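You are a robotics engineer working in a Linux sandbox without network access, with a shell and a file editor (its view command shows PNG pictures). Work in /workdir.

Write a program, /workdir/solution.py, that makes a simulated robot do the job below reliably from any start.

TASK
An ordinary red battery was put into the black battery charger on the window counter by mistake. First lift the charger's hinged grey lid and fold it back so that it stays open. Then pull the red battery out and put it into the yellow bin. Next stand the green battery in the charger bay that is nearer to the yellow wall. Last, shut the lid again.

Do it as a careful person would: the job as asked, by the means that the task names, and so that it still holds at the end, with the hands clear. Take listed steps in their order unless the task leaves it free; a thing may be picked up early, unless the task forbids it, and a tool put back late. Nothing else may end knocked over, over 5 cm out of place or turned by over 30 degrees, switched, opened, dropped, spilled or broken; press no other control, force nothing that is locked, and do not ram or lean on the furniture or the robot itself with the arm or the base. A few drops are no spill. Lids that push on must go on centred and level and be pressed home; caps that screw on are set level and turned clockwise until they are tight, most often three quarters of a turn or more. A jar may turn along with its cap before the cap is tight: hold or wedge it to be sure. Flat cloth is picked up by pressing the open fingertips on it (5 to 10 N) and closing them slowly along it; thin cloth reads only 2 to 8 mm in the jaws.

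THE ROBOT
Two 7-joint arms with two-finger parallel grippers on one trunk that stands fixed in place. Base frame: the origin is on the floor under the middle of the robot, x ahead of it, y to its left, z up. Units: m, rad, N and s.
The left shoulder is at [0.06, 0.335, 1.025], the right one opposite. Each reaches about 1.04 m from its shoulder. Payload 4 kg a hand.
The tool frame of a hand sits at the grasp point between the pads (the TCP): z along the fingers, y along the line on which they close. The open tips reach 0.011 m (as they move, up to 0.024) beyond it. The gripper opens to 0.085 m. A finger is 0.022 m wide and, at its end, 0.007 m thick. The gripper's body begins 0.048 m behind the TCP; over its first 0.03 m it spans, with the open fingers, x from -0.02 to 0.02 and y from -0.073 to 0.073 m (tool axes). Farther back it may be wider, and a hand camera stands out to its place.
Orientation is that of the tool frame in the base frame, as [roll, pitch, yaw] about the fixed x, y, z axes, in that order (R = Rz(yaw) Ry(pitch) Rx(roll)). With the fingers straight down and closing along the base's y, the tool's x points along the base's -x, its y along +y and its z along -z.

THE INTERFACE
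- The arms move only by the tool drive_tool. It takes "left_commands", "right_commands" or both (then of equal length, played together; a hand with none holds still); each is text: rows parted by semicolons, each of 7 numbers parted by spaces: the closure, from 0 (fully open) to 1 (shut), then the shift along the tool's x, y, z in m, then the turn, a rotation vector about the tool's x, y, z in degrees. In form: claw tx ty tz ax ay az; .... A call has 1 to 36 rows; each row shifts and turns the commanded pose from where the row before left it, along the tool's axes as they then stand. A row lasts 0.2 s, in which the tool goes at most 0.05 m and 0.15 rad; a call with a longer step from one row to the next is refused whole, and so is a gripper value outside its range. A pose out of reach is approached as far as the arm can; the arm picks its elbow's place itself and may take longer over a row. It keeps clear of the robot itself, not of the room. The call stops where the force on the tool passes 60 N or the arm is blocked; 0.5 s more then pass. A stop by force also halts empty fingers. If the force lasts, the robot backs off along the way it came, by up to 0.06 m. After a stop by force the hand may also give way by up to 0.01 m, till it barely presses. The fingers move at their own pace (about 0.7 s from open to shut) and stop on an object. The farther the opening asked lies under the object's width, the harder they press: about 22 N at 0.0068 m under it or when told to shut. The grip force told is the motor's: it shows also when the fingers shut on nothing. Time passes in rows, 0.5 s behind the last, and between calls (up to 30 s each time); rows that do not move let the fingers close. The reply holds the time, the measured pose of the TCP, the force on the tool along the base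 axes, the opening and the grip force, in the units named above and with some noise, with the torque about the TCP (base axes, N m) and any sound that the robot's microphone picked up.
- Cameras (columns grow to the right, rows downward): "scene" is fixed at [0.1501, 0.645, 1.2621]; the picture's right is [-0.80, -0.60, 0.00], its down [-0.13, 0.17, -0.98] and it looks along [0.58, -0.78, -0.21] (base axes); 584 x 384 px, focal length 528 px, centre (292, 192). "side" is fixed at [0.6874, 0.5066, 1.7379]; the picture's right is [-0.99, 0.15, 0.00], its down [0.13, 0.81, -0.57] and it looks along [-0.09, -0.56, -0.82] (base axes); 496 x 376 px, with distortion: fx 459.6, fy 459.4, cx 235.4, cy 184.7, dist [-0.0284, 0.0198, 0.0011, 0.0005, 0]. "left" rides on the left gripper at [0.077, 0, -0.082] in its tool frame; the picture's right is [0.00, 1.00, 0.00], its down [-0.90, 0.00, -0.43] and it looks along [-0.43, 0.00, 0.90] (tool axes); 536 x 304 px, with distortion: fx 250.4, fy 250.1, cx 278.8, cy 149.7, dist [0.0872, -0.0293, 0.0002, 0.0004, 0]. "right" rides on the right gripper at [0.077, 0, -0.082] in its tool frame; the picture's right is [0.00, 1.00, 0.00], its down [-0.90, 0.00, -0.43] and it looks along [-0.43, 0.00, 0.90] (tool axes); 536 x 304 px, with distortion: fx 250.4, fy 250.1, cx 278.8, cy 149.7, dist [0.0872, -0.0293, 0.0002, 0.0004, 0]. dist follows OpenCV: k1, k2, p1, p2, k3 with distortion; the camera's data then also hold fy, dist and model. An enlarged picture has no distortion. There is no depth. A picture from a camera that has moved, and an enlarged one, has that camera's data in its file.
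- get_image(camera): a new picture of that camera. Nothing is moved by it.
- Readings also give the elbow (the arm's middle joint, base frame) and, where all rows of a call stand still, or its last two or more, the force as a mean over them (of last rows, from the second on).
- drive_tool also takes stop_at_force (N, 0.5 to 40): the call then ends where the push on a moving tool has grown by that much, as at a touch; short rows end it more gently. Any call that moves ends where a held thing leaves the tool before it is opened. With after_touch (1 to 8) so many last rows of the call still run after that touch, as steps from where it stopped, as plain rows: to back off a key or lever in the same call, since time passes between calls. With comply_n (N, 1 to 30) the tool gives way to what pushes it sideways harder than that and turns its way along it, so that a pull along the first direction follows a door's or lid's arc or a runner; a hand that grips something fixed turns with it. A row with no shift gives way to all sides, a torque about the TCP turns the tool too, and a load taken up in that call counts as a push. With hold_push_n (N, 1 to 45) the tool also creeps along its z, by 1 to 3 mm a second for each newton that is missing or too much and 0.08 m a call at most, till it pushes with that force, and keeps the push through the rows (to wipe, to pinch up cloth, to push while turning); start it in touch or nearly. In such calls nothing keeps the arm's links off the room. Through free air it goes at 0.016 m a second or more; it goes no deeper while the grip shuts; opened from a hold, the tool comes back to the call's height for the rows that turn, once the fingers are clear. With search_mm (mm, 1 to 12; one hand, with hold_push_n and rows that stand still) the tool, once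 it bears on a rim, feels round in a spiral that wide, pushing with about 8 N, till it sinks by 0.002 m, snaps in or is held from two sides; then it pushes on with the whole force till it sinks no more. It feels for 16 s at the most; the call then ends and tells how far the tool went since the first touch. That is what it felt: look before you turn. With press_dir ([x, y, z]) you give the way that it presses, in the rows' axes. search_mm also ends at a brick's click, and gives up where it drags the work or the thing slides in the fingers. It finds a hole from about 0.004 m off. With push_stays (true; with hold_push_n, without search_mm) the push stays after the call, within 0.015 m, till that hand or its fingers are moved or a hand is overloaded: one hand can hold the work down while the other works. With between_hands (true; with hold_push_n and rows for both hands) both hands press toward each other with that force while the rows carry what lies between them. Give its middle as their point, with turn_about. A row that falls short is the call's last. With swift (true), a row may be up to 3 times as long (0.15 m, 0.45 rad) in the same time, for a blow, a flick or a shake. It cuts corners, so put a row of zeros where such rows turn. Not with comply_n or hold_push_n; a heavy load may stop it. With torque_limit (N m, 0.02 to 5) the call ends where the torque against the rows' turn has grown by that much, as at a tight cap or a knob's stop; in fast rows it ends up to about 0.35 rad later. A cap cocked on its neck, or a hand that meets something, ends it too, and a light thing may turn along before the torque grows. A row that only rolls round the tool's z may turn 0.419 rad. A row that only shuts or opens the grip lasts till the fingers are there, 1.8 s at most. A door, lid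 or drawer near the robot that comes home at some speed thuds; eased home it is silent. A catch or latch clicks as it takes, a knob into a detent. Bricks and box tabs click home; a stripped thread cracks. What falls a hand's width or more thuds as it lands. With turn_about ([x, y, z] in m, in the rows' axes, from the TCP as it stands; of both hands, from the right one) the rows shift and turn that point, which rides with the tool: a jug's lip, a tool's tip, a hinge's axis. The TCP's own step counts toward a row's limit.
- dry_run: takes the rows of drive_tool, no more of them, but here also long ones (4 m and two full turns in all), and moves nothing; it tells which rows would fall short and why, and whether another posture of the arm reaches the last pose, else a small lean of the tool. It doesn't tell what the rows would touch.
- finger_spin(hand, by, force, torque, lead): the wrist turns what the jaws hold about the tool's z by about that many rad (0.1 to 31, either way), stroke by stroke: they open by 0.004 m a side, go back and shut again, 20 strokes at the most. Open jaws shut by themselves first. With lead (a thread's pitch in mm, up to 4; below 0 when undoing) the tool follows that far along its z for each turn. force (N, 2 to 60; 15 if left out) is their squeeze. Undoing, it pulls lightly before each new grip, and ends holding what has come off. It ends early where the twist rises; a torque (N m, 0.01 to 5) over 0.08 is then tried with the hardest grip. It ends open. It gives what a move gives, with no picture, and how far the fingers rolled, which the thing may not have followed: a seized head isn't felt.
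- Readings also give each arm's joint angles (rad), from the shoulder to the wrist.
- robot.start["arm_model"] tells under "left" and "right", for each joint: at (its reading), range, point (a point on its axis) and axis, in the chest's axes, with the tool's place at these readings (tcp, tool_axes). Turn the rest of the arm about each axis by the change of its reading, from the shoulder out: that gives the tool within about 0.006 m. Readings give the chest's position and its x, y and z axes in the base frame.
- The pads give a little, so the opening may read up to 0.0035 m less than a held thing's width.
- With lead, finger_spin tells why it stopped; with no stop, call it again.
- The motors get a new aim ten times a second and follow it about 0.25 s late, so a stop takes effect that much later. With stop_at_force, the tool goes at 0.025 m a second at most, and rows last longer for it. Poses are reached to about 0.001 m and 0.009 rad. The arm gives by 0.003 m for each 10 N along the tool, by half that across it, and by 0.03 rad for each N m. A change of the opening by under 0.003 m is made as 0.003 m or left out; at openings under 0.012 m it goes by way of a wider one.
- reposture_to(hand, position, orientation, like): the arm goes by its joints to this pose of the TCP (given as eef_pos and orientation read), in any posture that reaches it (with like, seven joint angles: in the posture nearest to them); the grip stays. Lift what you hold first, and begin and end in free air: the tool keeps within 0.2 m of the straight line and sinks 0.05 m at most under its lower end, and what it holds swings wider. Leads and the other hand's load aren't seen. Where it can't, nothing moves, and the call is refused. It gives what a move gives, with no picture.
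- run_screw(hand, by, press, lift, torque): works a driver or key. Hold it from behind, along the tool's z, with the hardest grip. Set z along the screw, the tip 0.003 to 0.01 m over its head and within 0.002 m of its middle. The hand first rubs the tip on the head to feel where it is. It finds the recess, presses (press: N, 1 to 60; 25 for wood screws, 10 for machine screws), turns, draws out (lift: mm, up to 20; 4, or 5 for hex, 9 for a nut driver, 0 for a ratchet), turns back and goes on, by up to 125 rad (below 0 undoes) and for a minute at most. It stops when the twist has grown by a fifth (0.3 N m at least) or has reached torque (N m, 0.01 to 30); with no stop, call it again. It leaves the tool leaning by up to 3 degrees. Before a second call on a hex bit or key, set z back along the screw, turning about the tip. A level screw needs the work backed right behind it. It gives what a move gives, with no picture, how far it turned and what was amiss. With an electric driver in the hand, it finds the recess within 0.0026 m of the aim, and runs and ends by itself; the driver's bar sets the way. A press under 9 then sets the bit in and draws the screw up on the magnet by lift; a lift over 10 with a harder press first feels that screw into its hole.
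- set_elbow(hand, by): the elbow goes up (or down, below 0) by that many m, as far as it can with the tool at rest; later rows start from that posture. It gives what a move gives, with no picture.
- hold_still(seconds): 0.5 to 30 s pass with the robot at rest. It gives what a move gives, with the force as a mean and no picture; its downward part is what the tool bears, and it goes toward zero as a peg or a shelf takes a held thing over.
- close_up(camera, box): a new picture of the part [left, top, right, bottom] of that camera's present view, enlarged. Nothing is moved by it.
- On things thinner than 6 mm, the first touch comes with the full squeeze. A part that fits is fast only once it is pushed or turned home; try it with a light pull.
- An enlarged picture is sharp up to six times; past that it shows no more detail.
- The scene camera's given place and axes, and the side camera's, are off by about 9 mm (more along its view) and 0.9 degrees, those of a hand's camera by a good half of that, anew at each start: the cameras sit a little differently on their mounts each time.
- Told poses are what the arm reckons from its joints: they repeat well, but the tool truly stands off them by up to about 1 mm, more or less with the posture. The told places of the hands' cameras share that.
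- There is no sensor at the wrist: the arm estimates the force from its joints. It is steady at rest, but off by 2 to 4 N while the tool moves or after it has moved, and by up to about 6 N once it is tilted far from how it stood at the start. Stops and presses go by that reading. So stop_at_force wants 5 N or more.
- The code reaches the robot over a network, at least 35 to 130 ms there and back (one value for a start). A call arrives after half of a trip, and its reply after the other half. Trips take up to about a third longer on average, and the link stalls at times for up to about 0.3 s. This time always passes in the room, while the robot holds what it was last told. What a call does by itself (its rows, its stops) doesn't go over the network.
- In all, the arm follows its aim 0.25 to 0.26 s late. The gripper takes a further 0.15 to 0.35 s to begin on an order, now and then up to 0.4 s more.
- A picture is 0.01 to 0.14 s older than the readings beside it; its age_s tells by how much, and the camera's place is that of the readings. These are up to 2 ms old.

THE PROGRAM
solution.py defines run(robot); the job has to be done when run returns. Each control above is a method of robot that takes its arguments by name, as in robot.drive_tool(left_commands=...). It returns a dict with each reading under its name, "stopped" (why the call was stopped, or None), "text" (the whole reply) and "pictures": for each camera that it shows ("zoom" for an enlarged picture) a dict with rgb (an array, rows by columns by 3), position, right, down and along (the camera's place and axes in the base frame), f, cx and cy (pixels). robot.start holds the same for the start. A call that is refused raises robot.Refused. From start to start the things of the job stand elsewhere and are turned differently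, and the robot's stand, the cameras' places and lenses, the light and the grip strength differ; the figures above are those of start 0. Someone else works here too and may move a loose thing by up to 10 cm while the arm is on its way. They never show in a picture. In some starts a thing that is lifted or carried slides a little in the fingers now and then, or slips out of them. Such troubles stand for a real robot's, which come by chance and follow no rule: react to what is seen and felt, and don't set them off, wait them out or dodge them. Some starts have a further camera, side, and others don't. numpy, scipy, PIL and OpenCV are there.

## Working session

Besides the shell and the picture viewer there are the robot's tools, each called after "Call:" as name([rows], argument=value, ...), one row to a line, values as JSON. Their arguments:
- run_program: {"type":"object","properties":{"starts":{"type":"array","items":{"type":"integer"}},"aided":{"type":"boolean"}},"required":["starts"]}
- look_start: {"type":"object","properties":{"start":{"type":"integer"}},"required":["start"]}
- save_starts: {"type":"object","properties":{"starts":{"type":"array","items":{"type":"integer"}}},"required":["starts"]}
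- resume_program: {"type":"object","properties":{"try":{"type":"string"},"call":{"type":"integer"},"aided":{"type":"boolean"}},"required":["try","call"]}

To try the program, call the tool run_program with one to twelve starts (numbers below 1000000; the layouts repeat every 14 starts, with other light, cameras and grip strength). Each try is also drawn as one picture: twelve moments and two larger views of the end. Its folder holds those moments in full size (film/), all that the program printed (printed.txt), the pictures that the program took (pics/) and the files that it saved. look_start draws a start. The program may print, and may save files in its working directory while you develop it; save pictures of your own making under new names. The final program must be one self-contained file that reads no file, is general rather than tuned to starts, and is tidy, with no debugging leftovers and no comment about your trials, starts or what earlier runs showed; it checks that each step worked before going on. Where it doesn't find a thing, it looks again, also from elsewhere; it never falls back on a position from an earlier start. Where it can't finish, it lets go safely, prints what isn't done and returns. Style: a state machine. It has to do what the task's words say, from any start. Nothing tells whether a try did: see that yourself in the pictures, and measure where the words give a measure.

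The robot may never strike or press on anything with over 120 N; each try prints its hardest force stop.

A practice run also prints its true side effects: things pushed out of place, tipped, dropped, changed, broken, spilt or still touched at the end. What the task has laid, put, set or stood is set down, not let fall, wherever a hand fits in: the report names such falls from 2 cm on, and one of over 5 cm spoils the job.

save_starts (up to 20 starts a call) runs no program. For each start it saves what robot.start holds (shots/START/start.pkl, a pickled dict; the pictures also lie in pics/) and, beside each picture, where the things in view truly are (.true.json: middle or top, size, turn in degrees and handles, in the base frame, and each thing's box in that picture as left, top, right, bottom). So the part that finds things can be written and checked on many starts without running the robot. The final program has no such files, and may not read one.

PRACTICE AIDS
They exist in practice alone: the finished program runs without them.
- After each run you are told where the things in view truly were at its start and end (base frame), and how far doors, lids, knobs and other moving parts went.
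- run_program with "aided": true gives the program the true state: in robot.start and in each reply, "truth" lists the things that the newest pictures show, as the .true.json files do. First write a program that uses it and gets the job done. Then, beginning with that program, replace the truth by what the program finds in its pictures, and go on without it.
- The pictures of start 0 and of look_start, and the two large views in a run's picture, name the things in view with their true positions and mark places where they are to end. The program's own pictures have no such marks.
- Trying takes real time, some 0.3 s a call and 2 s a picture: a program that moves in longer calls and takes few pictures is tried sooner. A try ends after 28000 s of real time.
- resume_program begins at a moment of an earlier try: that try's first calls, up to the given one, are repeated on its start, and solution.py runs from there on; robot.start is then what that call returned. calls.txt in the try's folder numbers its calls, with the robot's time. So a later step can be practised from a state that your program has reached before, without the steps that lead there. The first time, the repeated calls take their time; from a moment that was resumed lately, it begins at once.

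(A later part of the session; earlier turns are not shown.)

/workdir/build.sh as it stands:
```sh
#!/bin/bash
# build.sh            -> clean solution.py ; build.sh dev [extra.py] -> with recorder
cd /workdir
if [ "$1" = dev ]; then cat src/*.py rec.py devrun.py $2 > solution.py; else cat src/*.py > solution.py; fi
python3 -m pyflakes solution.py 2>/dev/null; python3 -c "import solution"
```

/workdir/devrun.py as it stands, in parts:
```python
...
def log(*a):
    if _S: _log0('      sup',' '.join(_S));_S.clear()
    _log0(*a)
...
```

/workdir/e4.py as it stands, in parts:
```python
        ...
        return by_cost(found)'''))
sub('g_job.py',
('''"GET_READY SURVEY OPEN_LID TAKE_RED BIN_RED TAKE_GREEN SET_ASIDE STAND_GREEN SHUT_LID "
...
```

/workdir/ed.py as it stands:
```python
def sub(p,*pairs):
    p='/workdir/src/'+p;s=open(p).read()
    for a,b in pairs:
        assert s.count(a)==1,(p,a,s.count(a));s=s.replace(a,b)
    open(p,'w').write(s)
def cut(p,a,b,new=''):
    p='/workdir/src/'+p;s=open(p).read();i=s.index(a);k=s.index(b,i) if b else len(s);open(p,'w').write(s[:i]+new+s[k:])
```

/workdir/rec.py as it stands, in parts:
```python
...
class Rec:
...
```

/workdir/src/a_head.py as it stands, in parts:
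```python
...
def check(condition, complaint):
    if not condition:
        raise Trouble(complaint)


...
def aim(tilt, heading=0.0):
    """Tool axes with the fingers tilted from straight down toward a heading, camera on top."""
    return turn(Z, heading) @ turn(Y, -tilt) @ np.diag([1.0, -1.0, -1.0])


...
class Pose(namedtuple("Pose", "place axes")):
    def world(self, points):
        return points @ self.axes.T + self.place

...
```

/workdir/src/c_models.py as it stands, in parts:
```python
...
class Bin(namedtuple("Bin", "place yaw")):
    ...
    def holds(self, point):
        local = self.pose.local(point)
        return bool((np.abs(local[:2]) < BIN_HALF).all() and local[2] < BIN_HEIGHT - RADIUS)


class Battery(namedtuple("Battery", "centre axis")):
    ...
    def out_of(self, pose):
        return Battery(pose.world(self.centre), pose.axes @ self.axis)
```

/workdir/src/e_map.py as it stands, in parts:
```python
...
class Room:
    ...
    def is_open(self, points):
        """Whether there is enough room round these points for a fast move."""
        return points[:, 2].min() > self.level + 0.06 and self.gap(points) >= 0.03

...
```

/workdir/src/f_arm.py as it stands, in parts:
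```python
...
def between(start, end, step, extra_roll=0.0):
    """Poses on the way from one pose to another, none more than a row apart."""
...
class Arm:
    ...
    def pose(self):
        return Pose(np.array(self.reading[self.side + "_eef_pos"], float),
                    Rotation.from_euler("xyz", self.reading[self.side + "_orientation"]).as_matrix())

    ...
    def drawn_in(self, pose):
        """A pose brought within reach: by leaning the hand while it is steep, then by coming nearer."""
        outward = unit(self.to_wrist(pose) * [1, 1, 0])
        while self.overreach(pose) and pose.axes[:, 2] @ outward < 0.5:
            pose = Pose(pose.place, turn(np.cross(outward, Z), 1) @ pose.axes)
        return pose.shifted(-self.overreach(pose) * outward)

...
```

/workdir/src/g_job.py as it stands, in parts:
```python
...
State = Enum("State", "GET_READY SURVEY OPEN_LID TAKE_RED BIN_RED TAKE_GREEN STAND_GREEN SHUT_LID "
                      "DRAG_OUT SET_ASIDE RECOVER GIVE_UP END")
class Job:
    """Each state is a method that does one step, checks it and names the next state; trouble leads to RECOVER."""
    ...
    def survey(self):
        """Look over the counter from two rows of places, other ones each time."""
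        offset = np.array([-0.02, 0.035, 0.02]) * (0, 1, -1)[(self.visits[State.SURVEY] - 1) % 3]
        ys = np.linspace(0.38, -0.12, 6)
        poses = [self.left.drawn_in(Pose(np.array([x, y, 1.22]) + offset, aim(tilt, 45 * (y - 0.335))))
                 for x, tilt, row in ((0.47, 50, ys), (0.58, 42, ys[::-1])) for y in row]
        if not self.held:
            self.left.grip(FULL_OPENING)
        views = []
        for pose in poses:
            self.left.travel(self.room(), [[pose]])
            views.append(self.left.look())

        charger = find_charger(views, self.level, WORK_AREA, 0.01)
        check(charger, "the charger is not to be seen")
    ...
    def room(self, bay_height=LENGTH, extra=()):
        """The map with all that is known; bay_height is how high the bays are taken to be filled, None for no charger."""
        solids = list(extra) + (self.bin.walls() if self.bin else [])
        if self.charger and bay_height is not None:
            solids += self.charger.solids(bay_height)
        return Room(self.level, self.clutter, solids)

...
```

```bash
cd /workdir && cat > e5.py <<'E'
from ed import *
sub('g_job.py',('''        """Look over the counter from two rows of places, other ones each time."""
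        offset = np.array([-0.02, 0.035, 0.02]) * (0, 1, -1)[(self.visits[State.SURVEY] - 1) % 3]
        ys = np.linspace(0.38, -0.12, 6)
        poses = [self.left.drawn_in(Pose(np.array([x, y, 1.22]) + offset, aim(tilt, 45 * (y - 0.335))))
                 for x, tilt, row in ((0.47, 50, ys), (0.58, 42, ys[::-1])) for y in row]
''','''        """Look over the counter from rows of places, other ones each time; once there is a map, also from farther out."""
        offset = np.array([-0.02, 0.035, 0.02]) * (0, 1, -1)[(self.visits[State.SURVEY] - 1) % 3]
        ys = np.linspace(0.38, -0.12, 6)
        rows = [(0.47, 1.22, 50, ys), (0.58, 1.22, 42, ys[::-1])] + [(0.72, 1.17, 35, ys)] * bool(self.views)
        poses = [self.left.drawn_in(Pose(np.array([x, y, z]) + offset, aim(tilt, 45 * (y - 0.335))))
                 for x, z, tilt, row in rows for y in row]
        poses = [pose for pose in poses if self.room().is_open(pose.world(self.left.body))]
'''))
E
python3 e5.py; cat > x_drop.py <<'E'

# ---- dev: induced drops
MOST_VISITS=25
_rng=np.random.default_rng(int(abs(sum(np.ravel(__import__('time').time()%1000))*1000)))
_left={'red':3,'green':3};_J=[]
_cmd=Arm.commands
_drive=Arm.drive
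def _dropping(self,way,step=0.035,**o):
    j=_J[0]
    if self.load is not None and not o and _left[j.held] and j.robot.tag in('binred','standgreen','takered','takegreen'):
        poses=[self.pose]
        for g in way: poses+=between(poses[-1],g,step)
        poses=poses[1:];b=self.load
        ok=[k for k,p in enumerate(poses) if not j.bin.holds(b.out_of(p).centre*[1,1,0]+j.level*Z) and b.out_of(p).centre[2]>.93]
        if ok and len(poses)<28 and _rng.random()<(len(ok)/30 if j.robot.tag.startswith('take') else .8):
            k=max(_rng.choice(ok)-1,0);_left[j.held]-=1
            rows=_cmd(self,poses+[poses[-1]]*8)['left_commands'].split('; ')
            for i in range(k,k+3): rows[i]='0.3 '+rows[i].split(' ',1)[1]
            log('!! INDUCED DROP',j.held,'near',b.out_of(poses[k]).centre)
            self.reading=self.robot.drive_tool(left_commands='; '.join(rows));self.miss=np.zeros(3)
            check(not self.has_lost_load,'the battery slipped out of the fingers');return
    return _drive(self,way,step,**o)
Arm.drive=_dropping
def run(robot):
    _J.append(Job(Rec(robot)));_J[0].run()
E
./build.sh dev x_drop.py; cat lg.sh
```

```text
#!/bin/bash
# lg.sh run  -> condensed log
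grep -v "^   dry 'every" $1/log.txt | sed -E 's/ q\[[^]]*\]//; s/ e\[[^]]*\]//' | cut -c1-${2:-170}
```

Call:
run_program(starts=[42,43,46,52], aided=true)

```text
start 42: the program ran to its end; ended at 3008 s after 2147 calls; force stops 0; side effects: none; picture: runs/015_start42/film.png
truly, at the start (base frame, m): battery charger lid middle [0.903, 0.12, 0.973], turned to -0.0 degrees (shut 0.0, open 100.0); battery middle [0.888, 0.15, 0.94], turned 0.0 degrees; parts bin middle [0.627, -0.043, 0.925], turned -163.0 degrees; rechargeable battery middle [0.829, 0.221, 0.905], turned -85.0 degrees; battery charger first bay top [0.888, 0.15, 0.915], turned -90.0 degrees; light bulb middle [0.668, 0.26, 0.945], turned -90.0 degrees; light bulb middle [0.668, 0.35, 0.945], turned -90.0 degrees
truly, at the end (base frame, m): battery charger lid middle [0.903, 0.12, 0.973], turned to -0.0 degrees (shut 0.0, open 100.0); parts bin middle [0.623, -0.045, 0.925], turned -161.0 degrees; rechargeable battery middle [0.89, 0.151, 0.94], turned 125.0 degrees; battery charger first bay top [0.888, 0.15, 0.915], turned -90.0 degrees; light bulb middle [0.668, 0.35, 0.945], turned -90.0 degrees; light bulb middle [0.668, 0.26, 0.945], turned -90.0 degrees; light bulb middle [0.668, 0.44, 0.945], turned -90.0 degrees; hard disk middle [0.648, -0.4, 0.965], turned -90.0 degrees; bulb rack middle [0.668, 0.35, 0.897], turned -90.0 degrees; disk stand middle [0.648, -0.4, 0.911], turned -90.0 degrees
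truly, parts that move: battery charger lid turns from 0 (shut) to 100 (open) degrees: -0 at the start, -0 to 98.8 on the way, -0 at the end; camera head turns from -90 (shut) to 90 (open) degrees: -0 at the start, -0 to -0 on the way, -0 at the end; bulb tester test switch turns from -28 (shut) to 28 (open) degrees: -28 at the start, -28 to -28 on the way, -28 at the end; window counter first drawer slides from 0 (shut) to 335 (open) mm: 0 at the start, 0 to 0 on the way, 0 at the end; camera recorder left key slides from 0 (shut) to 3 (open) mm: -0 at the start, -0 to -0 on the way, -0 at the end; camera recorder right key slides from 0 (shut) to 3 (open) mm: -0 at the start, -0 to -0 on the way, -0 at the end; window counter second drawer slides from 0 (shut) to 335 (open) mm: 0 at the start, 0 to 0 on the way, 0 at the end
TAKE_RED: the battery slipped out of the fingers
BIN_RED: the battery slipped out of the fingers
DRAG_OUT: there is no safe way for the left hand
TAKE_RED: the battery is not where it was
TAKE_RED: the battery is not where it was
DRAG_OUT: there is no safe way for the left hand
TAKE_RED: the battery is not where it was
DRAG_OUT: the battery is not where it was
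BIN_RED: the battery slipped out of the fingers
DRAG_OUT: there is no safe way for the left hand
STAND_GREEN: the battery slipped out of the fingers
TAKE_GREEN: the battery is not where it was
DRAG_OUT: there is no safe way for the left hand
STAND_GREEN: the battery slipped out of the fingers
TAKE_GREEN: the battery slipped out of the fingers
Done: the red battery is in the bin, the green one in the charger, and the lid is shut.

start 43: the program ran to its end; ended at 2046 s after 1680 calls; force stops 0; side effects: none; picture: runs/015_start43/film.png
truly, at the start (base frame, m): battery charger lid middle [0.853, 0.17, 0.973], turned to -0.0 degrees (shut 0.0, open 100.0); battery middle [0.838, 0.2, 0.94], turned 0.0 degrees; parts bin middle [0.579, -0.016, 0.925], turned 106.0 degrees; rechargeable battery middle [0.682, 0.182, 0.905], turned -98.0 degrees; battery charger first bay top [0.838, 0.2, 0.915], turned -90.0 degrees; hard disk middle [0.598, -0.35, 0.965], turned -90.0 degrees; light bulb middle [0.618, 0.31, 0.945], turned -90.0 degrees; light bulb middle [0.618, 0.4, 0.945], turned -90.0 degrees
truly, at the end (base frame, m): battery charger lid middle [0.853, 0.17, 0.973], turned to -0.0 degrees (shut 0.0, open 100.0); parts bin middle [0.579, -0.016, 0.925], turned 106.0 degrees; rechargeable battery middle [0.838, 0.2, 0.94], turned -30.0 degrees; battery charger first bay top [0.838, 0.2, 0.915], turned -90.0 degrees; light bulb middle [0.618, 0.31, 0.945], turned -90.0 degrees; light bulb middle [0.618, 0.4, 0.945], turned -90.0 degrees; light bulb middle [0.618, 0.49, 0.945], turned -90.0 degrees; hard disk middle [0.598, -0.35, 0.965], turned -90.0 degrees; bulb rack middle [0.618, 0.4, 0.897], turned -90.0 degrees;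 disk stand middle [0.598, -0.35, 0.911], turned -90.0 degrees
truly, parts that move: battery charger lid turns from 0 (shut) to 100 (open) degrees: -0 at the start, -0 to 98.5 on the way, -0 at the end; bulb tester test switch turns from -28 (shut) to 28 (open) degrees: -28 at the start, -28 to -28 on the way, -28 at the end; camera head turns from -90 (shut) to 90 (open) degrees: -0 at the start, -0 to -0 on the way, -0 at the end; camera recorder left key slides from 0 (shut) to 3 (open) mm: -0 at the start, -0 to -0 on the way, -0 at the end; camera recorder right key slides from 0 (shut) to 3 (open) mm: -0 at the start, -0 to -0 on the way, -0 at the end; window counter first drawer slides from 0 (shut) to 335 (open) mm: 0 at the start, 0 to 0 on the way, 0 at the end; window counter second drawer slides from 0 (shut) to 335 (open) mm: 0 at the start, 0 to 0 on the way, 0 at the end; camera recorder record key slides from 0 (shut) to 3 (open) mm: -0 at the start, -0 to -0 on the way, -0 at the end
BIN_RED: the battery slipped out of the fingers
BIN_RED: the battery slipped out of the fingers
BIN_RED: the battery slipped out of the fingers
BIN_RED: the red battery does not show in the bin
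TAKE_RED: the red battery is not to be seen
STAND_GREEN: the battery slipped out of the fingers
STAND_GREEN: the battery slipped out of the fingers
TAKE_GREEN: it found no way there; nothing moved
TAKE_GREEN: it found no way there; nothing moved
TAKE_GREEN: it found no way there; nothing moved
TAKE_GREEN: it found no way there; nothing moved
TAKE_GREEN: it found no way there; nothing moved
TAKE_GREEN: it found no way there; nothing moved
TAKE_GREEN: it found no way there; nothing moved
STAND_GREEN: the left hand cannot rise
SET_ASIDE: the left hand cannot rise
RECOVER: the left hand cannot rise
SET_ASIDE: the left hand cannot rise
RECOVER: the left hand cannot rise
SET_ASIDE: the left hand cannot rise
RECOVER: the left hand cannot rise
Done: the red battery is in the bin, the green one in the charger, and the lid is shut.

start 46: the program ran to its end; ended at 3173 s after 2810 calls; force stops 0; side effects: dry cell on the floor; picture: runs/015_start46/film.png
truly, at the start (base frame, m): battery charger lid middle [0.853, 0.12, 0.973], turned to -0.0 degrees (shut 0.0, open 100.0); battery middle [0.838, 0.15, 0.94], turned 0.0 degrees; parts bin middle [0.584, -0.139, 0.925], turned 9.0 degrees; rechargeable battery middle [0.649, 0.126, 0.905], turned 46.0 degrees; battery charger first bay top [0.838, 0.15, 0.915], turned -90.0 degrees; light bulb middle [0.618, 0.26, 0.945], turned -90.0 degrees; light bulb middle [0.618, 0.35, 0.945], turned -90.0 degrees; hard disk middle [0.598, -0.4, 0.965], turned -90.0 degrees; bulb rack middle [0.618, 0.35, 0.897], turned -90.0 degrees; light bulb middle [0.618, 0.44, 0.945], turned -90.0 degrees
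truly, at the end (base frame, m): battery charger lid middle [0.908, 0.12, 1.027], turned to 100.0 degrees (shut 0.0, open 100.0); parts bin middle [0.584, -0.139, 0.925], turned 9.0 degrees; rechargeable battery middle [0.621, 0.101, 0.893], turned 134.0 degrees; battery charger first bay top [0.838, 0.15, 0.915], turned -90.0 degrees; light bulb middle [0.618, 0.35, 0.945], turned -90.0 degrees; light bulb middle [0.618, 0.26, 0.945], turned -90.0 degrees; light bulb middle [0.618, 0.44, 0.945], turned -90.0 degrees; hard disk middle [0.598, -0.4, 0.965], turned -90.0 degrees; bulb rack middle [0.618, 0.35, 0.897], turned -90.0 degrees; disk stand middle [0.598, -0.4, 0.911], turned -90.0 degrees
truly, parts that move: battery charger lid turns from 0 (shut) to 100 (open) degrees: -0 at the start, -0 to 100 on the way, 100 at the end; bulb tester test switch turns from -28 (shut) to 28 (open) degrees: -28 at the start, -28 to -28 on the way, -28 at the end; camera head turns from -90 (shut) to 90 (open) degrees: -0 at the start, -0 to -0 on the way, -0 at the end; camera recorder left key slides from 0 (shut) to 3 (open) mm: -0 at the start, -0 to -0 on the way, -0 at the end; window counter first drawer slides from 0 (shut) to 335 (open) mm: 0 at the start, 0 to 0 on the way, 0 at the end; window counter second drawer slides from 0 (shut) to 335 (open) mm: 0 at the start, 0 to 0 on the way, 0 at the end; camera recorder right key slides from 0 (shut) to 3 (open) mm: -0 at the start, -0 to -0 on the way, -0 at the end; camera recorder record key slides from 0 (shut) to 3 (open) mm: -0 at the start, -0 to -0 on the way, -0 at the end
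BIN_RED: the battery slipped out of the fingers
BIN_RED: the battery slipped out of the fingers
TAKE_RED: the red battery is not to be seen
TAKE_RED: the red battery is not to be seen
TAKE_RED: it found no way there; nothing moved
TAKE_RED: the red battery is not to be seen
TAKE_RED: the red battery is not to be seen
TAKE_RED: the red battery is not to be seen
TAKE_RED: the red battery is not to be seen
TAKE_RED: the red battery is not to be seen
TAKE_RED: the red battery is not to be seen
TAKE_RED: the red battery is not to be seen
TAKE_RED: the red battery is not to be seen
TAKE_RED: the red battery is not to be seen
TAKE_RED: the red battery is not to be seen
TAKE_RED: the red battery is not to be seen
TAKE_RED: it found no way there; nothing moved
TAKE_RED: the red battery is not to be seen
TAKE_RED: the red battery is not to be seen
TAKE_RED: the red battery is not to be seen
TAKE_RED: the red battery is not to be seen
TAKE_RED: the red battery is not to be seen
TAKE_RED: the red battery is not to be seen
TAKE_RED: the red battery is not to be seen
TAKE_RED: the red battery is not to be seen
Not done: put the red battery into the bin; stand the green battery in its bay; shut the lid.

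start 52: the program ran to its end; ended at 1915 s after 1527 calls; force stops 0; side effects: none; picture: runs/015_start52/film.png
truly, at the start (base frame, m): battery charger lid middle [0.903, 0.07, 0.973], turned to -0.0 degrees (shut 0.0, open 100.0); battery middle [0.888, 0.1, 0.94], turned 0.0 degrees; parts bin middle [0.611, -0.112, 0.925], turned -172.0 degrees; rechargeable battery middle [0.736, 0.224, 0.905], turned 34.0 degrees; battery charger first bay top [0.888, 0.1, 0.915], turned -90.0 degrees; light bulb middle [0.668, 0.21, 0.945], turned -90.0 degrees; light bulb middle [0.668, 0.3, 0.945], turned -90.0 degrees
truly, at the end (base frame, m): battery charger lid middle [0.903, 0.07, 0.973], turned to -0.0 degrees (shut 0.0, open 100.0); battery middle [0.614, -0.103, 0.897], turned -180.0 degrees; parts bin middle [0.59, -0.11, 0.925], turned -161.0 degrees; rechargeable battery middle [0.889, 0.099, 0.94], turned -44.0 degrees; battery charger first bay top [0.888, 0.1, 0.915], turned -90.0 degrees; light bulb middle [0.668, 0.3, 0.945], turned -90.0 degrees; light bulb middle [0.668, 0.39, 0.945], turned -90.0 degrees; light bulb middle [0.668, 0.21, 0.945], turned -90.0 degrees; hard disk middle [0.648, -0.45, 0.965], turned -90.0 degrees; bulb rack middle [0.668, 0.3, 0.897], turned -90.0 degrees; cable pack middle [0.623, 0.695, 1.343], turned 0.0 degrees; disk stand middle [0.648, -0.45, 0.911], turned -90.0 degrees
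truly, parts that move: battery charger lid turns from 0 (shut) to 100 (open) degrees: -0 at the start, -0 to 98.4 on the way, -0 at the end; bulb tester test switch turns from -28 (shut) to 28 (open) degrees: -28 at the start, -28 to -28 on the way, -28 at the end; window counter first drawer slides from 0 (shut) to 335 (open) mm: 0 at the start, 0 to 0 on the way, 0 at the end; window counter second drawer slides from 0 (shut) to 335 (open) mm: 0 at the start, 0 to 0 on the way, 0 at the end; camera head turns from -90 (shut) to 90 (open) degrees: -0 at the start, -0 to -0 on the way, -0 at the end; camera recorder left key slides from 0 (shut) to 3 (open) mm: -0 at the start, -0 to -0 on the way, -0 at the end; camera recorder right key slides from 0 (shut) to 3 (open) mm: -0 at the start, -0 to -0 on the way, -0 at the end
BIN_RED: the battery slipped out of the fingers
DRAG_OUT: there is no safe way for the left hand
TAKE_GREEN: the battery is not where it was
STAND_GREEN: the battery slipped out of the fingers
DRAG_OUT: the battery is not where it was
STAND_GREEN: the battery slipped out of the fingers
SET_ASIDE: the left hand cannot rise
RECOVER: the left hand cannot rise
SET_ASIDE: the left hand cannot rise
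RECOVER: the left hand cannot rise
SET_ASIDE: the left hand cannot rise
RECOVER: the left hand cannot rise
SET_ASIDE: the left hand cannot rise
RECOVER: the left hand cannot rise
SET_ASIDE: the left hand cannot rise
RECOVER: the left hand cannot rise
SET_ASIDE: the left hand cannot rise
RECOVER: the left hand cannot rise
SET_ASIDE: the left hand cannot rise
RECOVER: the left hand cannot rise
SET_ASIDE: the left hand cannot rise
RECOVER: the left hand cannot rise
SET_ASIDE: the left hand cannot rise
STAND_GREEN: the battery slipped out of the fingers
Done: the red battery is in the bin, the green one in the charger, and the lid is shut.
```

```bash
cd /workdir && cat > s2.sh <<'E'
#!/bin/bash
# compact story of a run with line numbers
grep -nE "^(== (drag|set_as|give)|!!|   (battery|grasp)|devlog)|stopped in.*(60|block)|heard" $1/log.txt | grep -v "battery .* None" | sed -E 's/ q\[[^]]*\]//; s/ e\[[^]]*\]//; s/np.float64//g; s/array//g; s/[()]//g; s/  +/ /g; s/ \{.*\} / /' | awk -F: '{k=$0; sub(/^[0-9]+:!! [a-z_]+ /,"",k); if(k!=p) print; p=k}' | cut -c1-${W:-130}
E
chmod +x s2.sh; ./s2.sh runs/015_start42
```

```text
4:devlog drive TypeError'<lambda> takes 3 positional arguments but 4 were given'
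6:devlog drive TypeError'<lambda> takes 3 positional arguments but 4 were given'
8:devlog drive TypeError'<lambda> takes 3 positional arguments but 4 were given'
10:devlog drive TypeError'<lambda> takes 3 positional arguments but 4 were given'
13:devlog drive TypeError'<lambda> takes 3 positional arguments but 4 were given'
16:devlog drive TypeError'<lambda> takes 3 positional arguments but 4 were given'
19:devlog drive TypeError'<lambda> takes 3 positional arguments but 4 were given'
22:devlog drive TypeError'<lambda> takes 3 positional arguments but 4 were given'
25:devlog drive TypeError'<lambda> takes 3 positional arguments but 4 were given'
28:devlog drive TypeError'<lambda> takes 3 positional arguments but 4 were given'
31:devlog drive TypeError'<lambda> takes 3 positional arguments but 4 were given'
34:devlog drive TypeError'<lambda> takes 3 positional arguments but 4 were given'
37:devlog drive TypeError'<lambda> takes 3 positional arguments but 4 were given'
40:devlog drive TypeError'<lambda> takes 3 positional arguments but 4 were given'
43:devlog drive TypeError'<lambda> takes 3 positional arguments but 4 were given'
46:devlog drive TypeError'<lambda> takes 3 positional arguments but 4 were given'
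49:devlog drive TypeError'<lambda> takes 3 positional arguments but 4 were given'
52:devlog drive TypeError'<lambda> takes 3 positional arguments but 4 were given'
57:devlog drive TypeError'<lambda> takes 3 positional arguments but 4 were given'
60:devlog drive TypeError'<lambda> takes 3 positional arguments but 4 were given'
65:devlog drive TypeError'<lambda> takes 3 positional arguments but 4 were given'
69:devlog drive TypeError'<lambda> takes 3 positional arguments but 4 were given'
71:devlog drive TypeError'<lambda> takes 3 positional arguments but 4 were given'
73:devlog drive TypeError'<lambda> takes 3 positional arguments but 4 were given'
75:devlog drive TypeError'<lambda> takes 3 positional arguments but 4 were given'
78:devlog drive TypeError'<lambda> takes 3 positional arguments but 4 were given'
84:devlog drive TypeError'<lambda> takes 3 positional arguments but 4 were given'
88: battery red [0.8883, 0.1495, 0.9401], [0., 0., 1.] [ 0.3, -0.5, 0.1], 0
90:devlog drive TypeError'<lambda> takes 3 positional arguments but 4 were given'
93:devlog drive TypeError'<lambda> takes 3 positional arguments but 4 were given'
96:devlog drive TypeError'<lambda> takes 3 positional arguments but 4 were given'
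98:devlog drive TypeError'<lambda> takes 3 positional arguments but 4 were given'
101:devlog drive TypeError'<lambda> takes 3 positional arguments but 4 were given'
102:!! INDUCED DROP red near [0.889 0.1503 0.962 ]
104:!! take the battery slipped out of the fingers
109:devlog drive TypeError'<lambda> takes 3 positional arguments but 4 were given'
111:devlog drive TypeError'<lambda> takes 3 positional arguments but 4 were given'
113:devlog drive TypeError'<lambda> takes 3 positional arguments but 4 were given'
117:devlog drive TypeError'<lambda> takes 3 positional arguments but 4 were given'
120:devlog drive TypeError'<lambda> takes 3 positional arguments but 4 were given'
123:devlog drive TypeError'<lambda> takes 3 positional arguments but 4 were given'
126:devlog drive TypeError'<lambda> takes 3 positional arguments but 4 were given'
129:devlog drive TypeError'<lambda> takes 3 positional arguments but 4 were given'
132:devlog drive TypeError'<lambda> takes 3 positional arguments but 4 were given'
135:devlog drive TypeError'<lambda> takes 3 positional arguments but 4 were given'
138:devlog drive TypeError'<lambda> takes 3 positional arguments but 4 were given'
141:devlog drive TypeError'<lambda> takes 3 positional arguments but 4 were given'
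144:devlog drive TypeError'<lambda> takes 3 positional arguments but 4 were given'
147:devlog drive TypeError'<lambda> takes 3 positional arguments but 4 were given'
150:devlog drive TypeError'<lambda> takes 3 positional arguments but 4 were given'
153:devlog drive TypeError'<lambda> takes 3 positional arguments but 4 were given'
156:devlog drive TypeError'<lambda> takes 3 positional arguments but 4 were given'
159:devlog drive TypeError'<lambda> takes 3 positional arguments but 4 were given'
162:devlog drive TypeError'<lambda> takes 3 positional arguments but 4 were given'
165:devlog drive TypeError'<lambda> takes 3 positional arguments but 4 were given'
168:devlog drive TypeError'<lambda> takes 3 positional arguments but 4 were given'
171:devlog drive TypeError'<lambda> takes 3 positional arguments but 4 were given'
177:devlog drive TypeError'<lambda> takes 3 positional arguments but 4 were given'
181: battery red [0.8878, 0.1502, 0.94 ], [0., 0., 1.] [-0.2, -0.8, 0. ], 0
183:devlog drive TypeError'<lambda> takes 3 positional arguments but 4 were given'
186:devlog drive TypeError'<lambda> takes 3 positional arguments but 4 were given'
189:devlog drive TypeError'<lambda> takes 3 positional arguments but 4 were given'
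191:devlog drive TypeError'<lambda> takes 3 positional arguments but 4 were given'
194:devlog drive TypeError'<lambda> takes 3 positional arguments but 4 were given'
196:devlog drive TypeError'<lambda> takes 3 positional arguments but 4 were given'
197: grasp cost [0.33, 0.41, 0.5] 59
200:!! INDUCED DROP red near [0.7475 0.0449 1.0259]
201:190.7 binred l [ 0.6312 -0.0431 1.0628] t15 h14 F[0.9, -0.3, 0.2] o0.0 g33.0 ['heard: thud']
202:!! bin_red the battery slipped out of the fingers
206:devlog drive TypeError'<lambda> takes 3 positional arguments but 4 were given'
208:devlog drive TypeError'<lambda> takes 3 positional arguments but 4 were given'
210:devlog drive TypeError'<lambda> takes 3 positional arguments but 4 were given'
214:devlog drive TypeError'<lambda> takes 3 positional arguments but 4 were given'
217:devlog drive TypeError'<lambda> takes 3 positional arguments but 4 were given'
220:devlog drive TypeError'<lambda> takes 3 positional arguments but 4 were given'
223:devlog drive TypeError'<lambda> takes 3 positional arguments but 4 were given'
226:devlog drive TypeError'<lambda> takes 3 positional arguments but 4 were given'
229:devlog drive TypeError'<lambda> takes 3 positional arguments but 4 were given'
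232:devlog drive TypeError'<lambda> takes 3 positional arguments but 4 were given'
235:devlog drive TypeError'<lambda> takes 3 positional arguments but 4 were given'
238:devlog drive TypeError'<lambda> takes 3 positional arguments but 4 were given'
241:devlog drive TypeError'<lambda> takes 3 positional arguments but 4 were given'
244:devlog drive TypeError'<lambda> takes 3 positional arguments but 4 were given'
247:devlog drive TypeError'<lambda> takes 3 positional arguments but 4 were given'
250:devlog drive TypeError'<lambda> takes 3 positional arguments but 4 were given'
253:devlog drive TypeError'<lambda> takes 3 positional arguments but 4 were given'
256:devlog drive TypeError'<lambda> takes 3 positional arguments but 4 were given'
259:devlog drive TypeError'<lambda> takes 3 positional arguments but 4 were given'
262:devlog drive TypeError'<lambda> takes 3 positional arguments but 4 were given'
265:devlog drive TypeError'<lambda> takes 3 positional arguments but 4 were given'
268:devlog drive TypeError'<lambda> takes 3 positional arguments but 4 were given'
274:devlog drive TypeError'<lambda> takes 3 positional arguments but 4 were given'
280:devlog drive TypeError'<lambda> takes 3 positional arguments but 4 were given'
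283:devlog drive TypeError'<lambda> takes 3 positional arguments but 4 were given'
286:devlog drive TypeError'<lambda> takes 3 positional arguments but 4 were given'
289:devlog drive TypeError'<lambda> takes 3 positional arguments but 4 were given'
292:devlog drive TypeError'<lambda> takes 3 positional arguments but 4 were given'
295:devlog drive TypeError'<lambda> takes 3 positional arguments but 4 were given'
298:devlog drive TypeError'<lambda> takes 3 positional arguments but 4 were given'
300: battery red [0.6614, 0.1197, 0.893 ], [ 0.27, -0.96, -0. ] [ 0.4, -0.3, 0. ], 90
301: grasp cost [36.45, 38.23, 38.72] 14
302:== drag_out
304:devlog drive TypeError'<lambda> takes 3 positional arguments but 4 were given'
307:devlog drive TypeError'<lambda> takes 3 positional arguments but 4 were given'
310:devlog drive TypeError'<lambda> takes 3 positional arguments but 4 were given'
312:devlog drive TypeError'<lambda> takes 3 positional arguments but 4 were given'
314:devlog drive TypeError'<lambda> takes 3 positional arguments but 4 were given'
316:devlog drive TypeError'<lambda> takes 3 positional arguments but 4 were given'
318:devlog drive TypeError'<lambda> takes 3 positional arguments but 4 were given'
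321:devlog drive TypeError'<lambda> takes 3 positional arguments but 4 were given'
324:devlog drive TypeError'<lambda> takes 3 positional arguments but 4 were given'
327:devlog drive TypeError'<lambda> takes 3 positional arguments but 4 were given'
330:devlog drive TypeError'<lambda> takes 3 positional arguments but 4 were given'
333:devlog drive TypeError'<lambda> takes 3 positional arguments but 4 were given'
336:devlog drive TypeError'<lambda> takes 3 positional arguments but 4 were given'
339:devlog drive TypeError'<lambda> takes 3 positional arguments but 4 were given'
342:devlog drive TypeError'<lambda> takes 3 positional arguments but 4 were given'
345:devlog drive TypeError'<lambda> takes 3 positional arguments but 4 were given'
348:devlog drive TypeError'<lambda> takes 3 positional arguments but 4 were given'
351:devlog drive TypeError'<lambda> takes 3 positional arguments but 4 were given'
354:devlog drive TypeError'<lambda> takes 3 positional arguments but 4 were given'
357:devlog drive TypeError'<lambda> takes 3 positional arguments but 4 were given'
360:devlog drive TypeError'<lambda> takes 3 positional arguments but 4 were given'
363:devlog drive TypeError'<lambda> takes 3 positional arguments but 4 were given'
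366:devlog drive TypeError'<lambda> takes 3 positional arguments but 4 were given'
369:devlog drive TypeError'<lambda> takes 3 positional arguments but 4 were given'
372:devlog drive TypeError'<lambda> takes 3 positional arguments but 4 were given'
375:devlog drive TypeError'<lambda> takes 3 positional arguments but 4 were given'
381:devlog drive TypeError'<lambda> takes 3 positional arguments but 4 were given'
387:devlog drive TypeError'<lambda> takes 3 positional arguments but 4 were given'
390:devlog drive TypeError'<lambda> takes 3 positional arguments but 4 were given'
393:devlog drive TypeError'<lambda> takes 3 positional arguments but 4 were given'
396:devlog drive TypeError'<lambda> takes 3 positional arguments but 4 were given'
400:devlog drive TypeError'<lambda> takes 3 positional arguments but 4 were given'
404:devlog drive TypeError'<lambda> takes 3 positional arguments but 4 were given'
407:devlog drive TypeError'<lambda> takes 3 positional arguments but 4 were given'
409: battery red [0.646 , 0.0941, 0.893 ], [ 0.26, -0.96, -0. ] [ 1. , -0.9, 0. ], 90
410: grasp cost [37.99, 39.32, 40.31] 14
411:== drag_out
413:devlog drive TypeError'<lambda> takes 3 positional arguments but 4 were given'
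414:!! drag_out there is no safe way for the left hand
418:devlog drive TypeError'<lambda> takes 3 positional arguments but 4 were given'
420:devlog drive TypeError'<lambda> takes 3 positional arguments but 4 were given'
422:devlog drive TypeError'<lambda> takes 3 positional arguments but 4 were given'
426:devlog drive TypeError'<lambda> takes 3 positional arguments but 4 were given'
429:devlog drive TypeError'<lambda> takes 3 positional arguments but 4 were given'
432:devlog drive TypeError'<lambda> takes 3 positional arguments but 4 were given'
435:devlog drive TypeError'<lambda> takes 3 positional arguments but 4 were given'
438:devlog drive TypeError'<lambda> takes 3 positional arguments but 4 were given'
441:devlog drive TypeError'<lambda> takes 3 positional arguments but 4 were given'
444:devlog drive TypeError'<lambda> takes 3 positional arguments but 4 were given'
447:devlog drive TypeError'<lambda> takes 3 positional arguments but 4 were given'
450:devlog drive TypeError'<lambda> takes 3 positional arguments but 4 were given'
453:devlog drive TypeError'<lambda> takes 3 positional arguments but 4 were given'
456:devlog drive TypeError'<lambda> takes 3 positional arguments but 4 were given'
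459:devlog drive TypeError'<lambda> takes 3 positional arguments but 4 were given'
462:devlog drive TypeError'<lambda> takes 3 positional arguments but 4 were given'
465:devlog drive TypeError'<lambda> takes 3 positional arguments but 4 were given'
468:devlog drive TypeError'<lambda> takes 3 positional arguments but 4 were given'
471:devlog drive TypeError'<lambda> takes 3 positional arguments but 4 were given'
474:devlog drive TypeError'<lambda> takes 3 positional arguments but 4 were given'
477:devlog drive TypeError'<lambda> takes 3 positional arguments but 4 were given'
480:devlog drive TypeError'<lambda> takes 3 positional arguments but 4 were given'
486:devlog drive TypeError'<lambda> takes 3 positional arguments but 4 were given'
492:devlog drive TypeError'<lambda> takes 3 positional arguments but 4 were given'
495:devlog drive TypeError'<lambda> takes 3 positional arguments but 4 were given'
498:devlog drive TypeError'<lambda> takes 3 positional arguments but 4 were given'
501:devlog drive TypeError'<lambda> takes 3 positional arguments but 4 were given'
504:devlog drive TypeError'<lambda> takes 3 positional arguments but 4 were given'
507:devlog drive TypeError'<lambda> takes 3 positional arguments but 4 were given'
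510:devlog drive TypeError'<lambda> takes 3 positional arguments but 4 were given'
512: battery red [0.6454, 0.0943, 0.893 ], [ 0.27, -0.96, -0. ] [ 0.4, -0.7, 0. ], 90
514:devlog drive TypeError'<lambda> takes 3 positional arguments but 4 were given'
517:devlog drive TypeError'<lambda> takes 3 positional arguments but 4 were given'
519:!! take the battery is not where it was
524:devlog drive TypeError'<lambda> takes 3 positional arguments but 4 were given'
526:devlog drive TypeError'<lambda> takes 3 positional arguments but 4 were given'
528:devlog drive TypeError'<lambda> takes 3 positional arguments but 4 were given'
532:devlog drive TypeError'<lambda> takes 3 positional arguments but 4 were given'
535:devlog drive TypeError'<lambda> takes 3 positional arguments but 4 were given'
538:devlog drive TypeError'<lambda> takes 3 positional arguments but 4 were given'
541:devlog drive TypeError'<lambda> takes 3 positional arguments but 4 were given'
544:devlog drive TypeError'<lambda> takes 3 positional arguments but 4 were given'
547:devlog drive TypeError'<lambda> takes 3 positional arguments but 4 were given'
550:devlog drive TypeError'<lambda> takes 3 positional arguments but 4 were given'
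553:devlog drive TypeError'<lambda> takes 3 positional arguments but 4 were given'
556:devlog drive TypeError'<lambda> takes 3 positional arguments but 4 were given'
< truncated lines 188-737 >
...lambda> takes 3 positional arguments but 4 were given'
2196:devlog drive TypeError'<lambda> takes 3 positional arguments but 4 were given'
2199:devlog drive TypeError'<lambda> takes 3 positional arguments but 4 were given'
2202:devlog drive TypeError'<lambda> takes 3 positional arguments but 4 were given'
2205:devlog drive TypeError'<lambda> takes 3 positional arguments but 4 were given'
2208:devlog drive TypeError'<lambda> takes 3 positional arguments but 4 were given'
2211:devlog drive TypeError'<lambda> takes 3 positional arguments but 4 were given'
2214:devlog drive TypeError'<lambda> takes 3 positional arguments but 4 were given'
2220:devlog drive TypeError'<lambda> takes 3 positional arguments but 4 were given'
2227:devlog drive TypeError'<lambda> takes 3 positional arguments but 4 were given'
2230:devlog drive TypeError'<lambda> takes 3 positional arguments but 4 were given'
2233:devlog drive TypeError'<lambda> takes 3 positional arguments but 4 were given'
2235: battery green [0.6326, 0.1513, 0.893 ], [-0.99, 0.11, -0. ] [ 0.6, -0.7, 0. ], 90
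2237:devlog drive TypeError'<lambda> takes 3 positional arguments but 4 were given'
2240:devlog drive TypeError'<lambda> takes 3 positional arguments but 4 were given'
2243:devlog drive TypeError'<lambda> takes 3 positional arguments but 4 were given'
2245:devlog drive TypeError'<lambda> takes 3 positional arguments but 4 were given'
2248:devlog drive TypeError'<lambda> takes 3 positional arguments but 4 were given'
2250:devlog drive TypeError'<lambda> takes 3 positional arguments but 4 were given'
2251: grasp cost [20.17, 20.62, 23.29] 4
2253:== set_aside
2256:devlog drive TypeError'<lambda> takes 3 positional arguments but 4 were given'
2258:devlog drive TypeError'<lambda> takes 3 positional arguments but 4 were given'
2260:devlog drive TypeError'<lambda> takes 3 positional arguments but 4 were given'
2262:devlog drive TypeError'<lambda> takes 3 positional arguments but 4 were given'
2264:devlog drive TypeError'<lambda> takes 3 positional arguments but 4 were given'
2267:devlog drive TypeError'<lambda> takes 3 positional arguments but 4 were given'
2270:devlog drive TypeError'<lambda> takes 3 positional arguments but 4 were given'
2273:devlog drive TypeError'<lambda> takes 3 positional arguments but 4 were given'
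2276:devlog drive TypeError'<lambda> takes 3 positional arguments but 4 were given'
2279:devlog drive TypeError'<lambda> takes 3 positional arguments but 4 were given'
2282:devlog drive TypeError'<lambda> takes 3 positional arguments but 4 were given'
2285:devlog drive TypeError'<lambda> takes 3 positional arguments but 4 were given'
2288:devlog drive TypeError'<lambda> takes 3 positional arguments but 4 were given'
2291:devlog drive TypeError'<lambda> takes 3 positional arguments but 4 were given'
2294:devlog drive TypeError'<lambda> takes 3 positional arguments but 4 were given'
2297:devlog drive TypeError'<lambda> takes 3 positional arguments but 4 were given'
2300:devlog drive TypeError'<lambda> takes 3 positional arguments but 4 were given'
2303:devlog drive TypeError'<lambda> takes 3 positional arguments but 4 were given'
2306:devlog drive TypeError'<lambda> takes 3 positional arguments but 4 were given'
2309:devlog drive TypeError'<lambda> takes 3 positional arguments but 4 were given'
2312:devlog drive TypeError'<lambda> takes 3 positional arguments but 4 were given'
2315:devlog drive TypeError'<lambda> takes 3 positional arguments but 4 were given'
2318:devlog drive TypeError'<lambda> takes 3 positional arguments but 4 were given'
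2321:devlog drive TypeError'<lambda> takes 3 positional arguments but 4 were given'
2327:devlog drive TypeError'<lambda> takes 3 positional arguments but 4 were given'
2334:devlog drive TypeError'<lambda> takes 3 positional arguments but 4 were given'
2337:devlog drive TypeError'<lambda> takes 3 positional arguments but 4 were given'
2340:devlog drive TypeError'<lambda> takes 3 positional arguments but 4 were given'
2342: battery green [0.756 , 0.1285, 0.893 ], [-1., -0., -0.] [ 1. , -0.5, 0. ], 90
2344:devlog drive TypeError'<lambda> takes 3 positional arguments but 4 were given'
2347:devlog drive TypeError'<lambda> takes 3 positional arguments but 4 were given'
2350:devlog drive TypeError'<lambda> takes 3 positional arguments but 4 were given'
2352:devlog drive TypeError'<lambda> takes 3 positional arguments but 4 were given'
2355:devlog drive TypeError'<lambda> takes 3 positional arguments but 4 were given'
2357:devlog drive TypeError'<lambda> takes 3 positional arguments but 4 were given'
2358: grasp cost [17.68, 18.15, 18.24] 4
2360:== set_aside
2363:devlog drive TypeError'<lambda> takes 3 positional arguments but 4 were given'
2365:devlog drive TypeError'<lambda> takes 3 positional arguments but 4 were given'
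2367:devlog drive TypeError'<lambda> takes 3 positional arguments but 4 were given'
2369:devlog drive TypeError'<lambda> takes 3 positional arguments but 4 were given'
2371:devlog drive TypeError'<lambda> takes 3 positional arguments but 4 were given'
2374:devlog drive TypeError'<lambda> takes 3 positional arguments but 4 were given'
2377:devlog drive TypeError'<lambda> takes 3 positional arguments but 4 were given'
2380:devlog drive TypeError'<lambda> takes 3 positional arguments but 4 were given'
2383:devlog drive TypeError'<lambda> takes 3 positional arguments but 4 were given'
2386:devlog drive TypeError'<lambda> takes 3 positional arguments but 4 were given'
2389:devlog drive TypeError'<lambda> takes 3 positional arguments but 4 were given'
2392:devlog drive TypeError'<lambda> takes 3 positional arguments but 4 were given'
2395:devlog drive TypeError'<lambda> takes 3 positional arguments but 4 were given'
2398:devlog drive TypeError'<lambda> takes 3 positional arguments but 4 were given'
2401:devlog drive TypeError'<lambda> takes 3 positional arguments but 4 were given'
2404:devlog drive TypeError'<lambda> takes 3 positional arguments but 4 were given'
2407:devlog drive TypeError'<lambda> takes 3 positional arguments but 4 were given'
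2410:devlog drive TypeError'<lambda> takes 3 positional arguments but 4 were given'
2413:devlog drive TypeError'<lambda> takes 3 positional arguments but 4 were given'
2416:devlog drive TypeError'<lambda> takes 3 positional arguments but 4 were given'
2419:devlog drive TypeError'<lambda> takes 3 positional arguments but 4 were given'
2422:devlog drive TypeError'<lambda> takes 3 positional arguments but 4 were given'
2425:devlog drive TypeError'<lambda> takes 3 positional arguments but 4 were given'
2428:devlog drive TypeError'<lambda> takes 3 positional arguments but 4 were given'
2434:devlog drive TypeError'<lambda> takes 3 positional arguments but 4 were given'
2441:devlog drive TypeError'<lambda> takes 3 positional arguments but 4 were given'
2444:devlog drive TypeError'<lambda> takes 3 positional arguments but 4 were given'
2447:devlog drive TypeError'<lambda> takes 3 positional arguments but 4 were given'
2449: battery green [0.6572, 0.164 , 0.893 ], [-1., -0., -0.] [1.2, 0. , 0. ], 90
2451:devlog drive TypeError'<lambda> takes 3 positional arguments but 4 were given'
2454:devlog drive TypeError'<lambda> takes 3 positional arguments but 4 were given'
2457:devlog drive TypeError'<lambda> takes 3 positional arguments but 4 were given'
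2459:devlog drive TypeError'<lambda> takes 3 positional arguments but 4 were given'
2462:devlog drive TypeError'<lambda> takes 3 positional arguments but 4 were given'
2463:!! INDUCED DROP green near [0.6572 0.1643 0.9359]
2465:!! take the battery slipped out of the fingers
2470:devlog drive TypeError'<lambda> takes 3 positional arguments but 4 were given'
2472:devlog drive TypeError'<lambda> takes 3 positional arguments but 4 were given'
2474:devlog drive TypeError'<lambda> takes 3 positional arguments but 4 were given'
2478:devlog drive TypeError'<lambda> takes 3 positional arguments but 4 were given'
2481:devlog drive TypeError'<lambda> takes 3 positional arguments but 4 were given'
2484:devlog drive TypeError'<lambda> takes 3 positional arguments but 4 were given'
2487:devlog drive TypeError'<lambda> takes 3 positional arguments but 4 were given'
2490:devlog drive TypeError'<lambda> takes 3 positional arguments but 4 were given'
2493:devlog drive TypeError'<lambda> takes 3 positional arguments but 4 were given'
2496:devlog drive TypeError'<lambda> takes 3 positional arguments but 4 were given'
2499:devlog drive TypeError'<lambda> takes 3 positional arguments but 4 were given'
2502:devlog drive TypeError'<lambda> takes 3 positional arguments but 4 were given'
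2505:devlog drive TypeError'<lambda> takes 3 positional arguments but 4 were given'
2508:devlog drive TypeError'<lambda> takes 3 positional arguments but 4 were given'
2511:devlog drive TypeError'<lambda> takes 3 positional arguments but 4 were given'
2514:devlog drive TypeError'<lambda> takes 3 positional arguments but 4 were given'
2517:devlog drive TypeError'<lambda> takes 3 positional arguments but 4 were given'
2520:devlog drive TypeError'<lambda> takes 3 positional arguments but 4 were given'
2523:devlog drive TypeError'<lambda> takes 3 positional arguments but 4 were given'
2526:devlog drive TypeError'<lambda> takes 3 positional arguments but 4 were given'
2529:devlog drive TypeError'<lambda> takes 3 positional arguments but 4 were given'
2532:devlog drive TypeError'<lambda> takes 3 positional arguments but 4 were given'
2538:devlog drive TypeError'<lambda> takes 3 positional arguments but 4 were given'
2545:devlog drive TypeError'<lambda> takes 3 positional arguments but 4 were given'
2548:devlog drive TypeError'<lambda> takes 3 positional arguments but 4 were given'
2551:devlog drive TypeError'<lambda> takes 3 positional arguments but 4 were given'
2553: battery green [0.6595, 0.1622, 0.893 ], [-1. , -0.04, -0. ] [ 0.5, -0.8, 0. ], 90
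2554: grasp cost [37.95, 38.14, 38.22] 4
2555:== drag_out
2557:devlog drive TypeError'<lambda> takes 3 positional arguments but 4 were given'
2560:devlog drive TypeError'<lambda> takes 3 positional arguments but 4 were given'
2563:devlog drive TypeError'<lambda> takes 3 positional arguments but 4 were given'
2565:devlog drive TypeError'<lambda> takes 3 positional arguments but 4 were given'
2567:devlog drive TypeError'<lambda> takes 3 positional arguments but 4 were given'
2569:devlog drive TypeError'<lambda> takes 3 positional arguments but 4 were given'
2571:devlog drive TypeError'<lambda> takes 3 positional arguments but 4 were given'
2574:devlog drive TypeError'<lambda> takes 3 positional arguments but 4 were given'
2577:devlog drive TypeError'<lambda> takes 3 positional arguments but 4 were given'
2580:devlog drive TypeError'<lambda> takes 3 positional arguments but 4 were given'
2583:devlog drive TypeError'<lambda> takes 3 positional arguments but 4 were given'
2586:devlog drive TypeError'<lambda> takes 3 positional arguments but 4 were given'
2589:devlog drive TypeError'<lambda> takes 3 positional arguments but 4 were given'
2592:devlog drive TypeError'<lambda> takes 3 positional arguments but 4 were given'
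2595:devlog drive TypeError'<lambda> takes 3 positional arguments but 4 were given'
2598:devlog drive TypeError'<lambda> takes 3 positional arguments but 4 were given'
2601:devlog drive TypeError'<lambda> takes 3 positional arguments but 4 were given'
2604:devlog drive TypeError'<lambda> takes 3 positional arguments but 4 were given'
2607:devlog drive TypeError'<lambda> takes 3 positional arguments but 4 were given'
2610:devlog drive TypeError'<lambda> takes 3 positional arguments but 4 were given'
2613:devlog drive TypeError'<lambda> takes 3 positional arguments but 4 were given'
2616:devlog drive TypeError'<lambda> takes 3 positional arguments but 4 were given'
2619:devlog drive TypeError'<lambda> takes 3 positional arguments but 4 were given'
2622:devlog drive TypeError'<lambda> takes 3 positional arguments but 4 were given'
2625:devlog drive TypeError'<lambda> takes 3 positional arguments but 4 were given'
2628:devlog drive TypeError'<lambda> takes 3 positional arguments but 4 were given'
2634:devlog drive TypeError'<lambda> takes 3 positional arguments but 4 were given'
2641:devlog drive TypeError'<lambda> takes 3 positional arguments but 4 were given'
2644:devlog drive TypeError'<lambda> takes 3 positional arguments but 4 were given'
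2647:devlog drive TypeError'<lambda> takes 3 positional arguments but 4 were given'
2649: battery green [0.6319, 0.149 , 0.893 ], [-1. , -0.05, -0. ] [0.9, 0. , 0. ], 90
2651:devlog drive TypeError'<lambda> takes 3 positional arguments but 4 were given'
2654:devlog drive TypeError'<lambda> takes 3 positional arguments but 4 were given'
2657:devlog drive TypeError'<lambda> takes 3 positional arguments but 4 were given'
2659:devlog drive TypeError'<lambda> takes 3 positional arguments but 4 were given'
2662:devlog drive TypeError'<lambda> takes 3 positional arguments but 4 were given'
2664:devlog drive TypeError'<lambda> takes 3 positional arguments but 4 were given'
2665: grasp cost [9.53, 9.68, 9.72] 4
2669:devlog drive TypeError'<lambda> takes 3 positional arguments but 4 were given'
2674:devlog drive TypeError'<lambda> takes 3 positional arguments but 4 were given'
2677:devlog drive TypeError'<lambda> takes 3 positional arguments but 4 were given'
2683:devlog drive TypeError'<lambda> takes 3 positional arguments but 4 were given'
2685:devlog drive TypeError'<lambda> takes 3 positional arguments but 4 were given'
2687:devlog drive TypeError'<lambda> takes 3 positional arguments but 4 were given'
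2689:devlog drive TypeError'<lambda> takes 3 positional arguments but 4 were given'
2692:devlog drive TypeError'<lambda> takes 3 positional arguments but 4 were given'
2695:devlog drive TypeError'<lambda> takes 3 positional arguments but 4 were given'
2699: battery green [0.8901, 0.1504, 0.9405], [0., 0., 1.] [ 0.1, -0.6, 0.5], 0
2702:devlog drive TypeError'<lambda> takes 3 positional arguments but 4 were given'
2705:devlog drive TypeError'<lambda> takes 3 positional arguments but 4 were given'
2710:devlog drive TypeError'<lambda> takes 3 positional arguments but 4 were given'
2712:devlog drive TypeError'<lambda> takes 3 positional arguments but 4 were given'
2716:devlog drive TypeError'<lambda> takes 3 positional arguments but 4 were given'
2718:devlog drive TypeError'<lambda> takes 3 positional arguments but 4 were given'
2719:2999.9 shutlid l [0.8533 0.1232 0.997 ] t62 h-12 F[6.7, -6.0, -0.2] o0.0 g31.5 ['heard: thud', "stopped in row 12 left hand: 
2720:devlog drive TypeError'<lambda> takes 3 positional arguments but 4 were given'
2722:devlog drive TypeError'<lambda> takes 3 positional arguments but 4 were given'
2725:devlog drive TypeError'<lambda> takes 3 positional arguments but 4 were given'
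2728:devlog drive TypeError'<lambda> takes 3 positional arguments but 4 were given'
2733:devlog drive TypeError'<lambda> takes 3 positional arguments but 4 were given'
```

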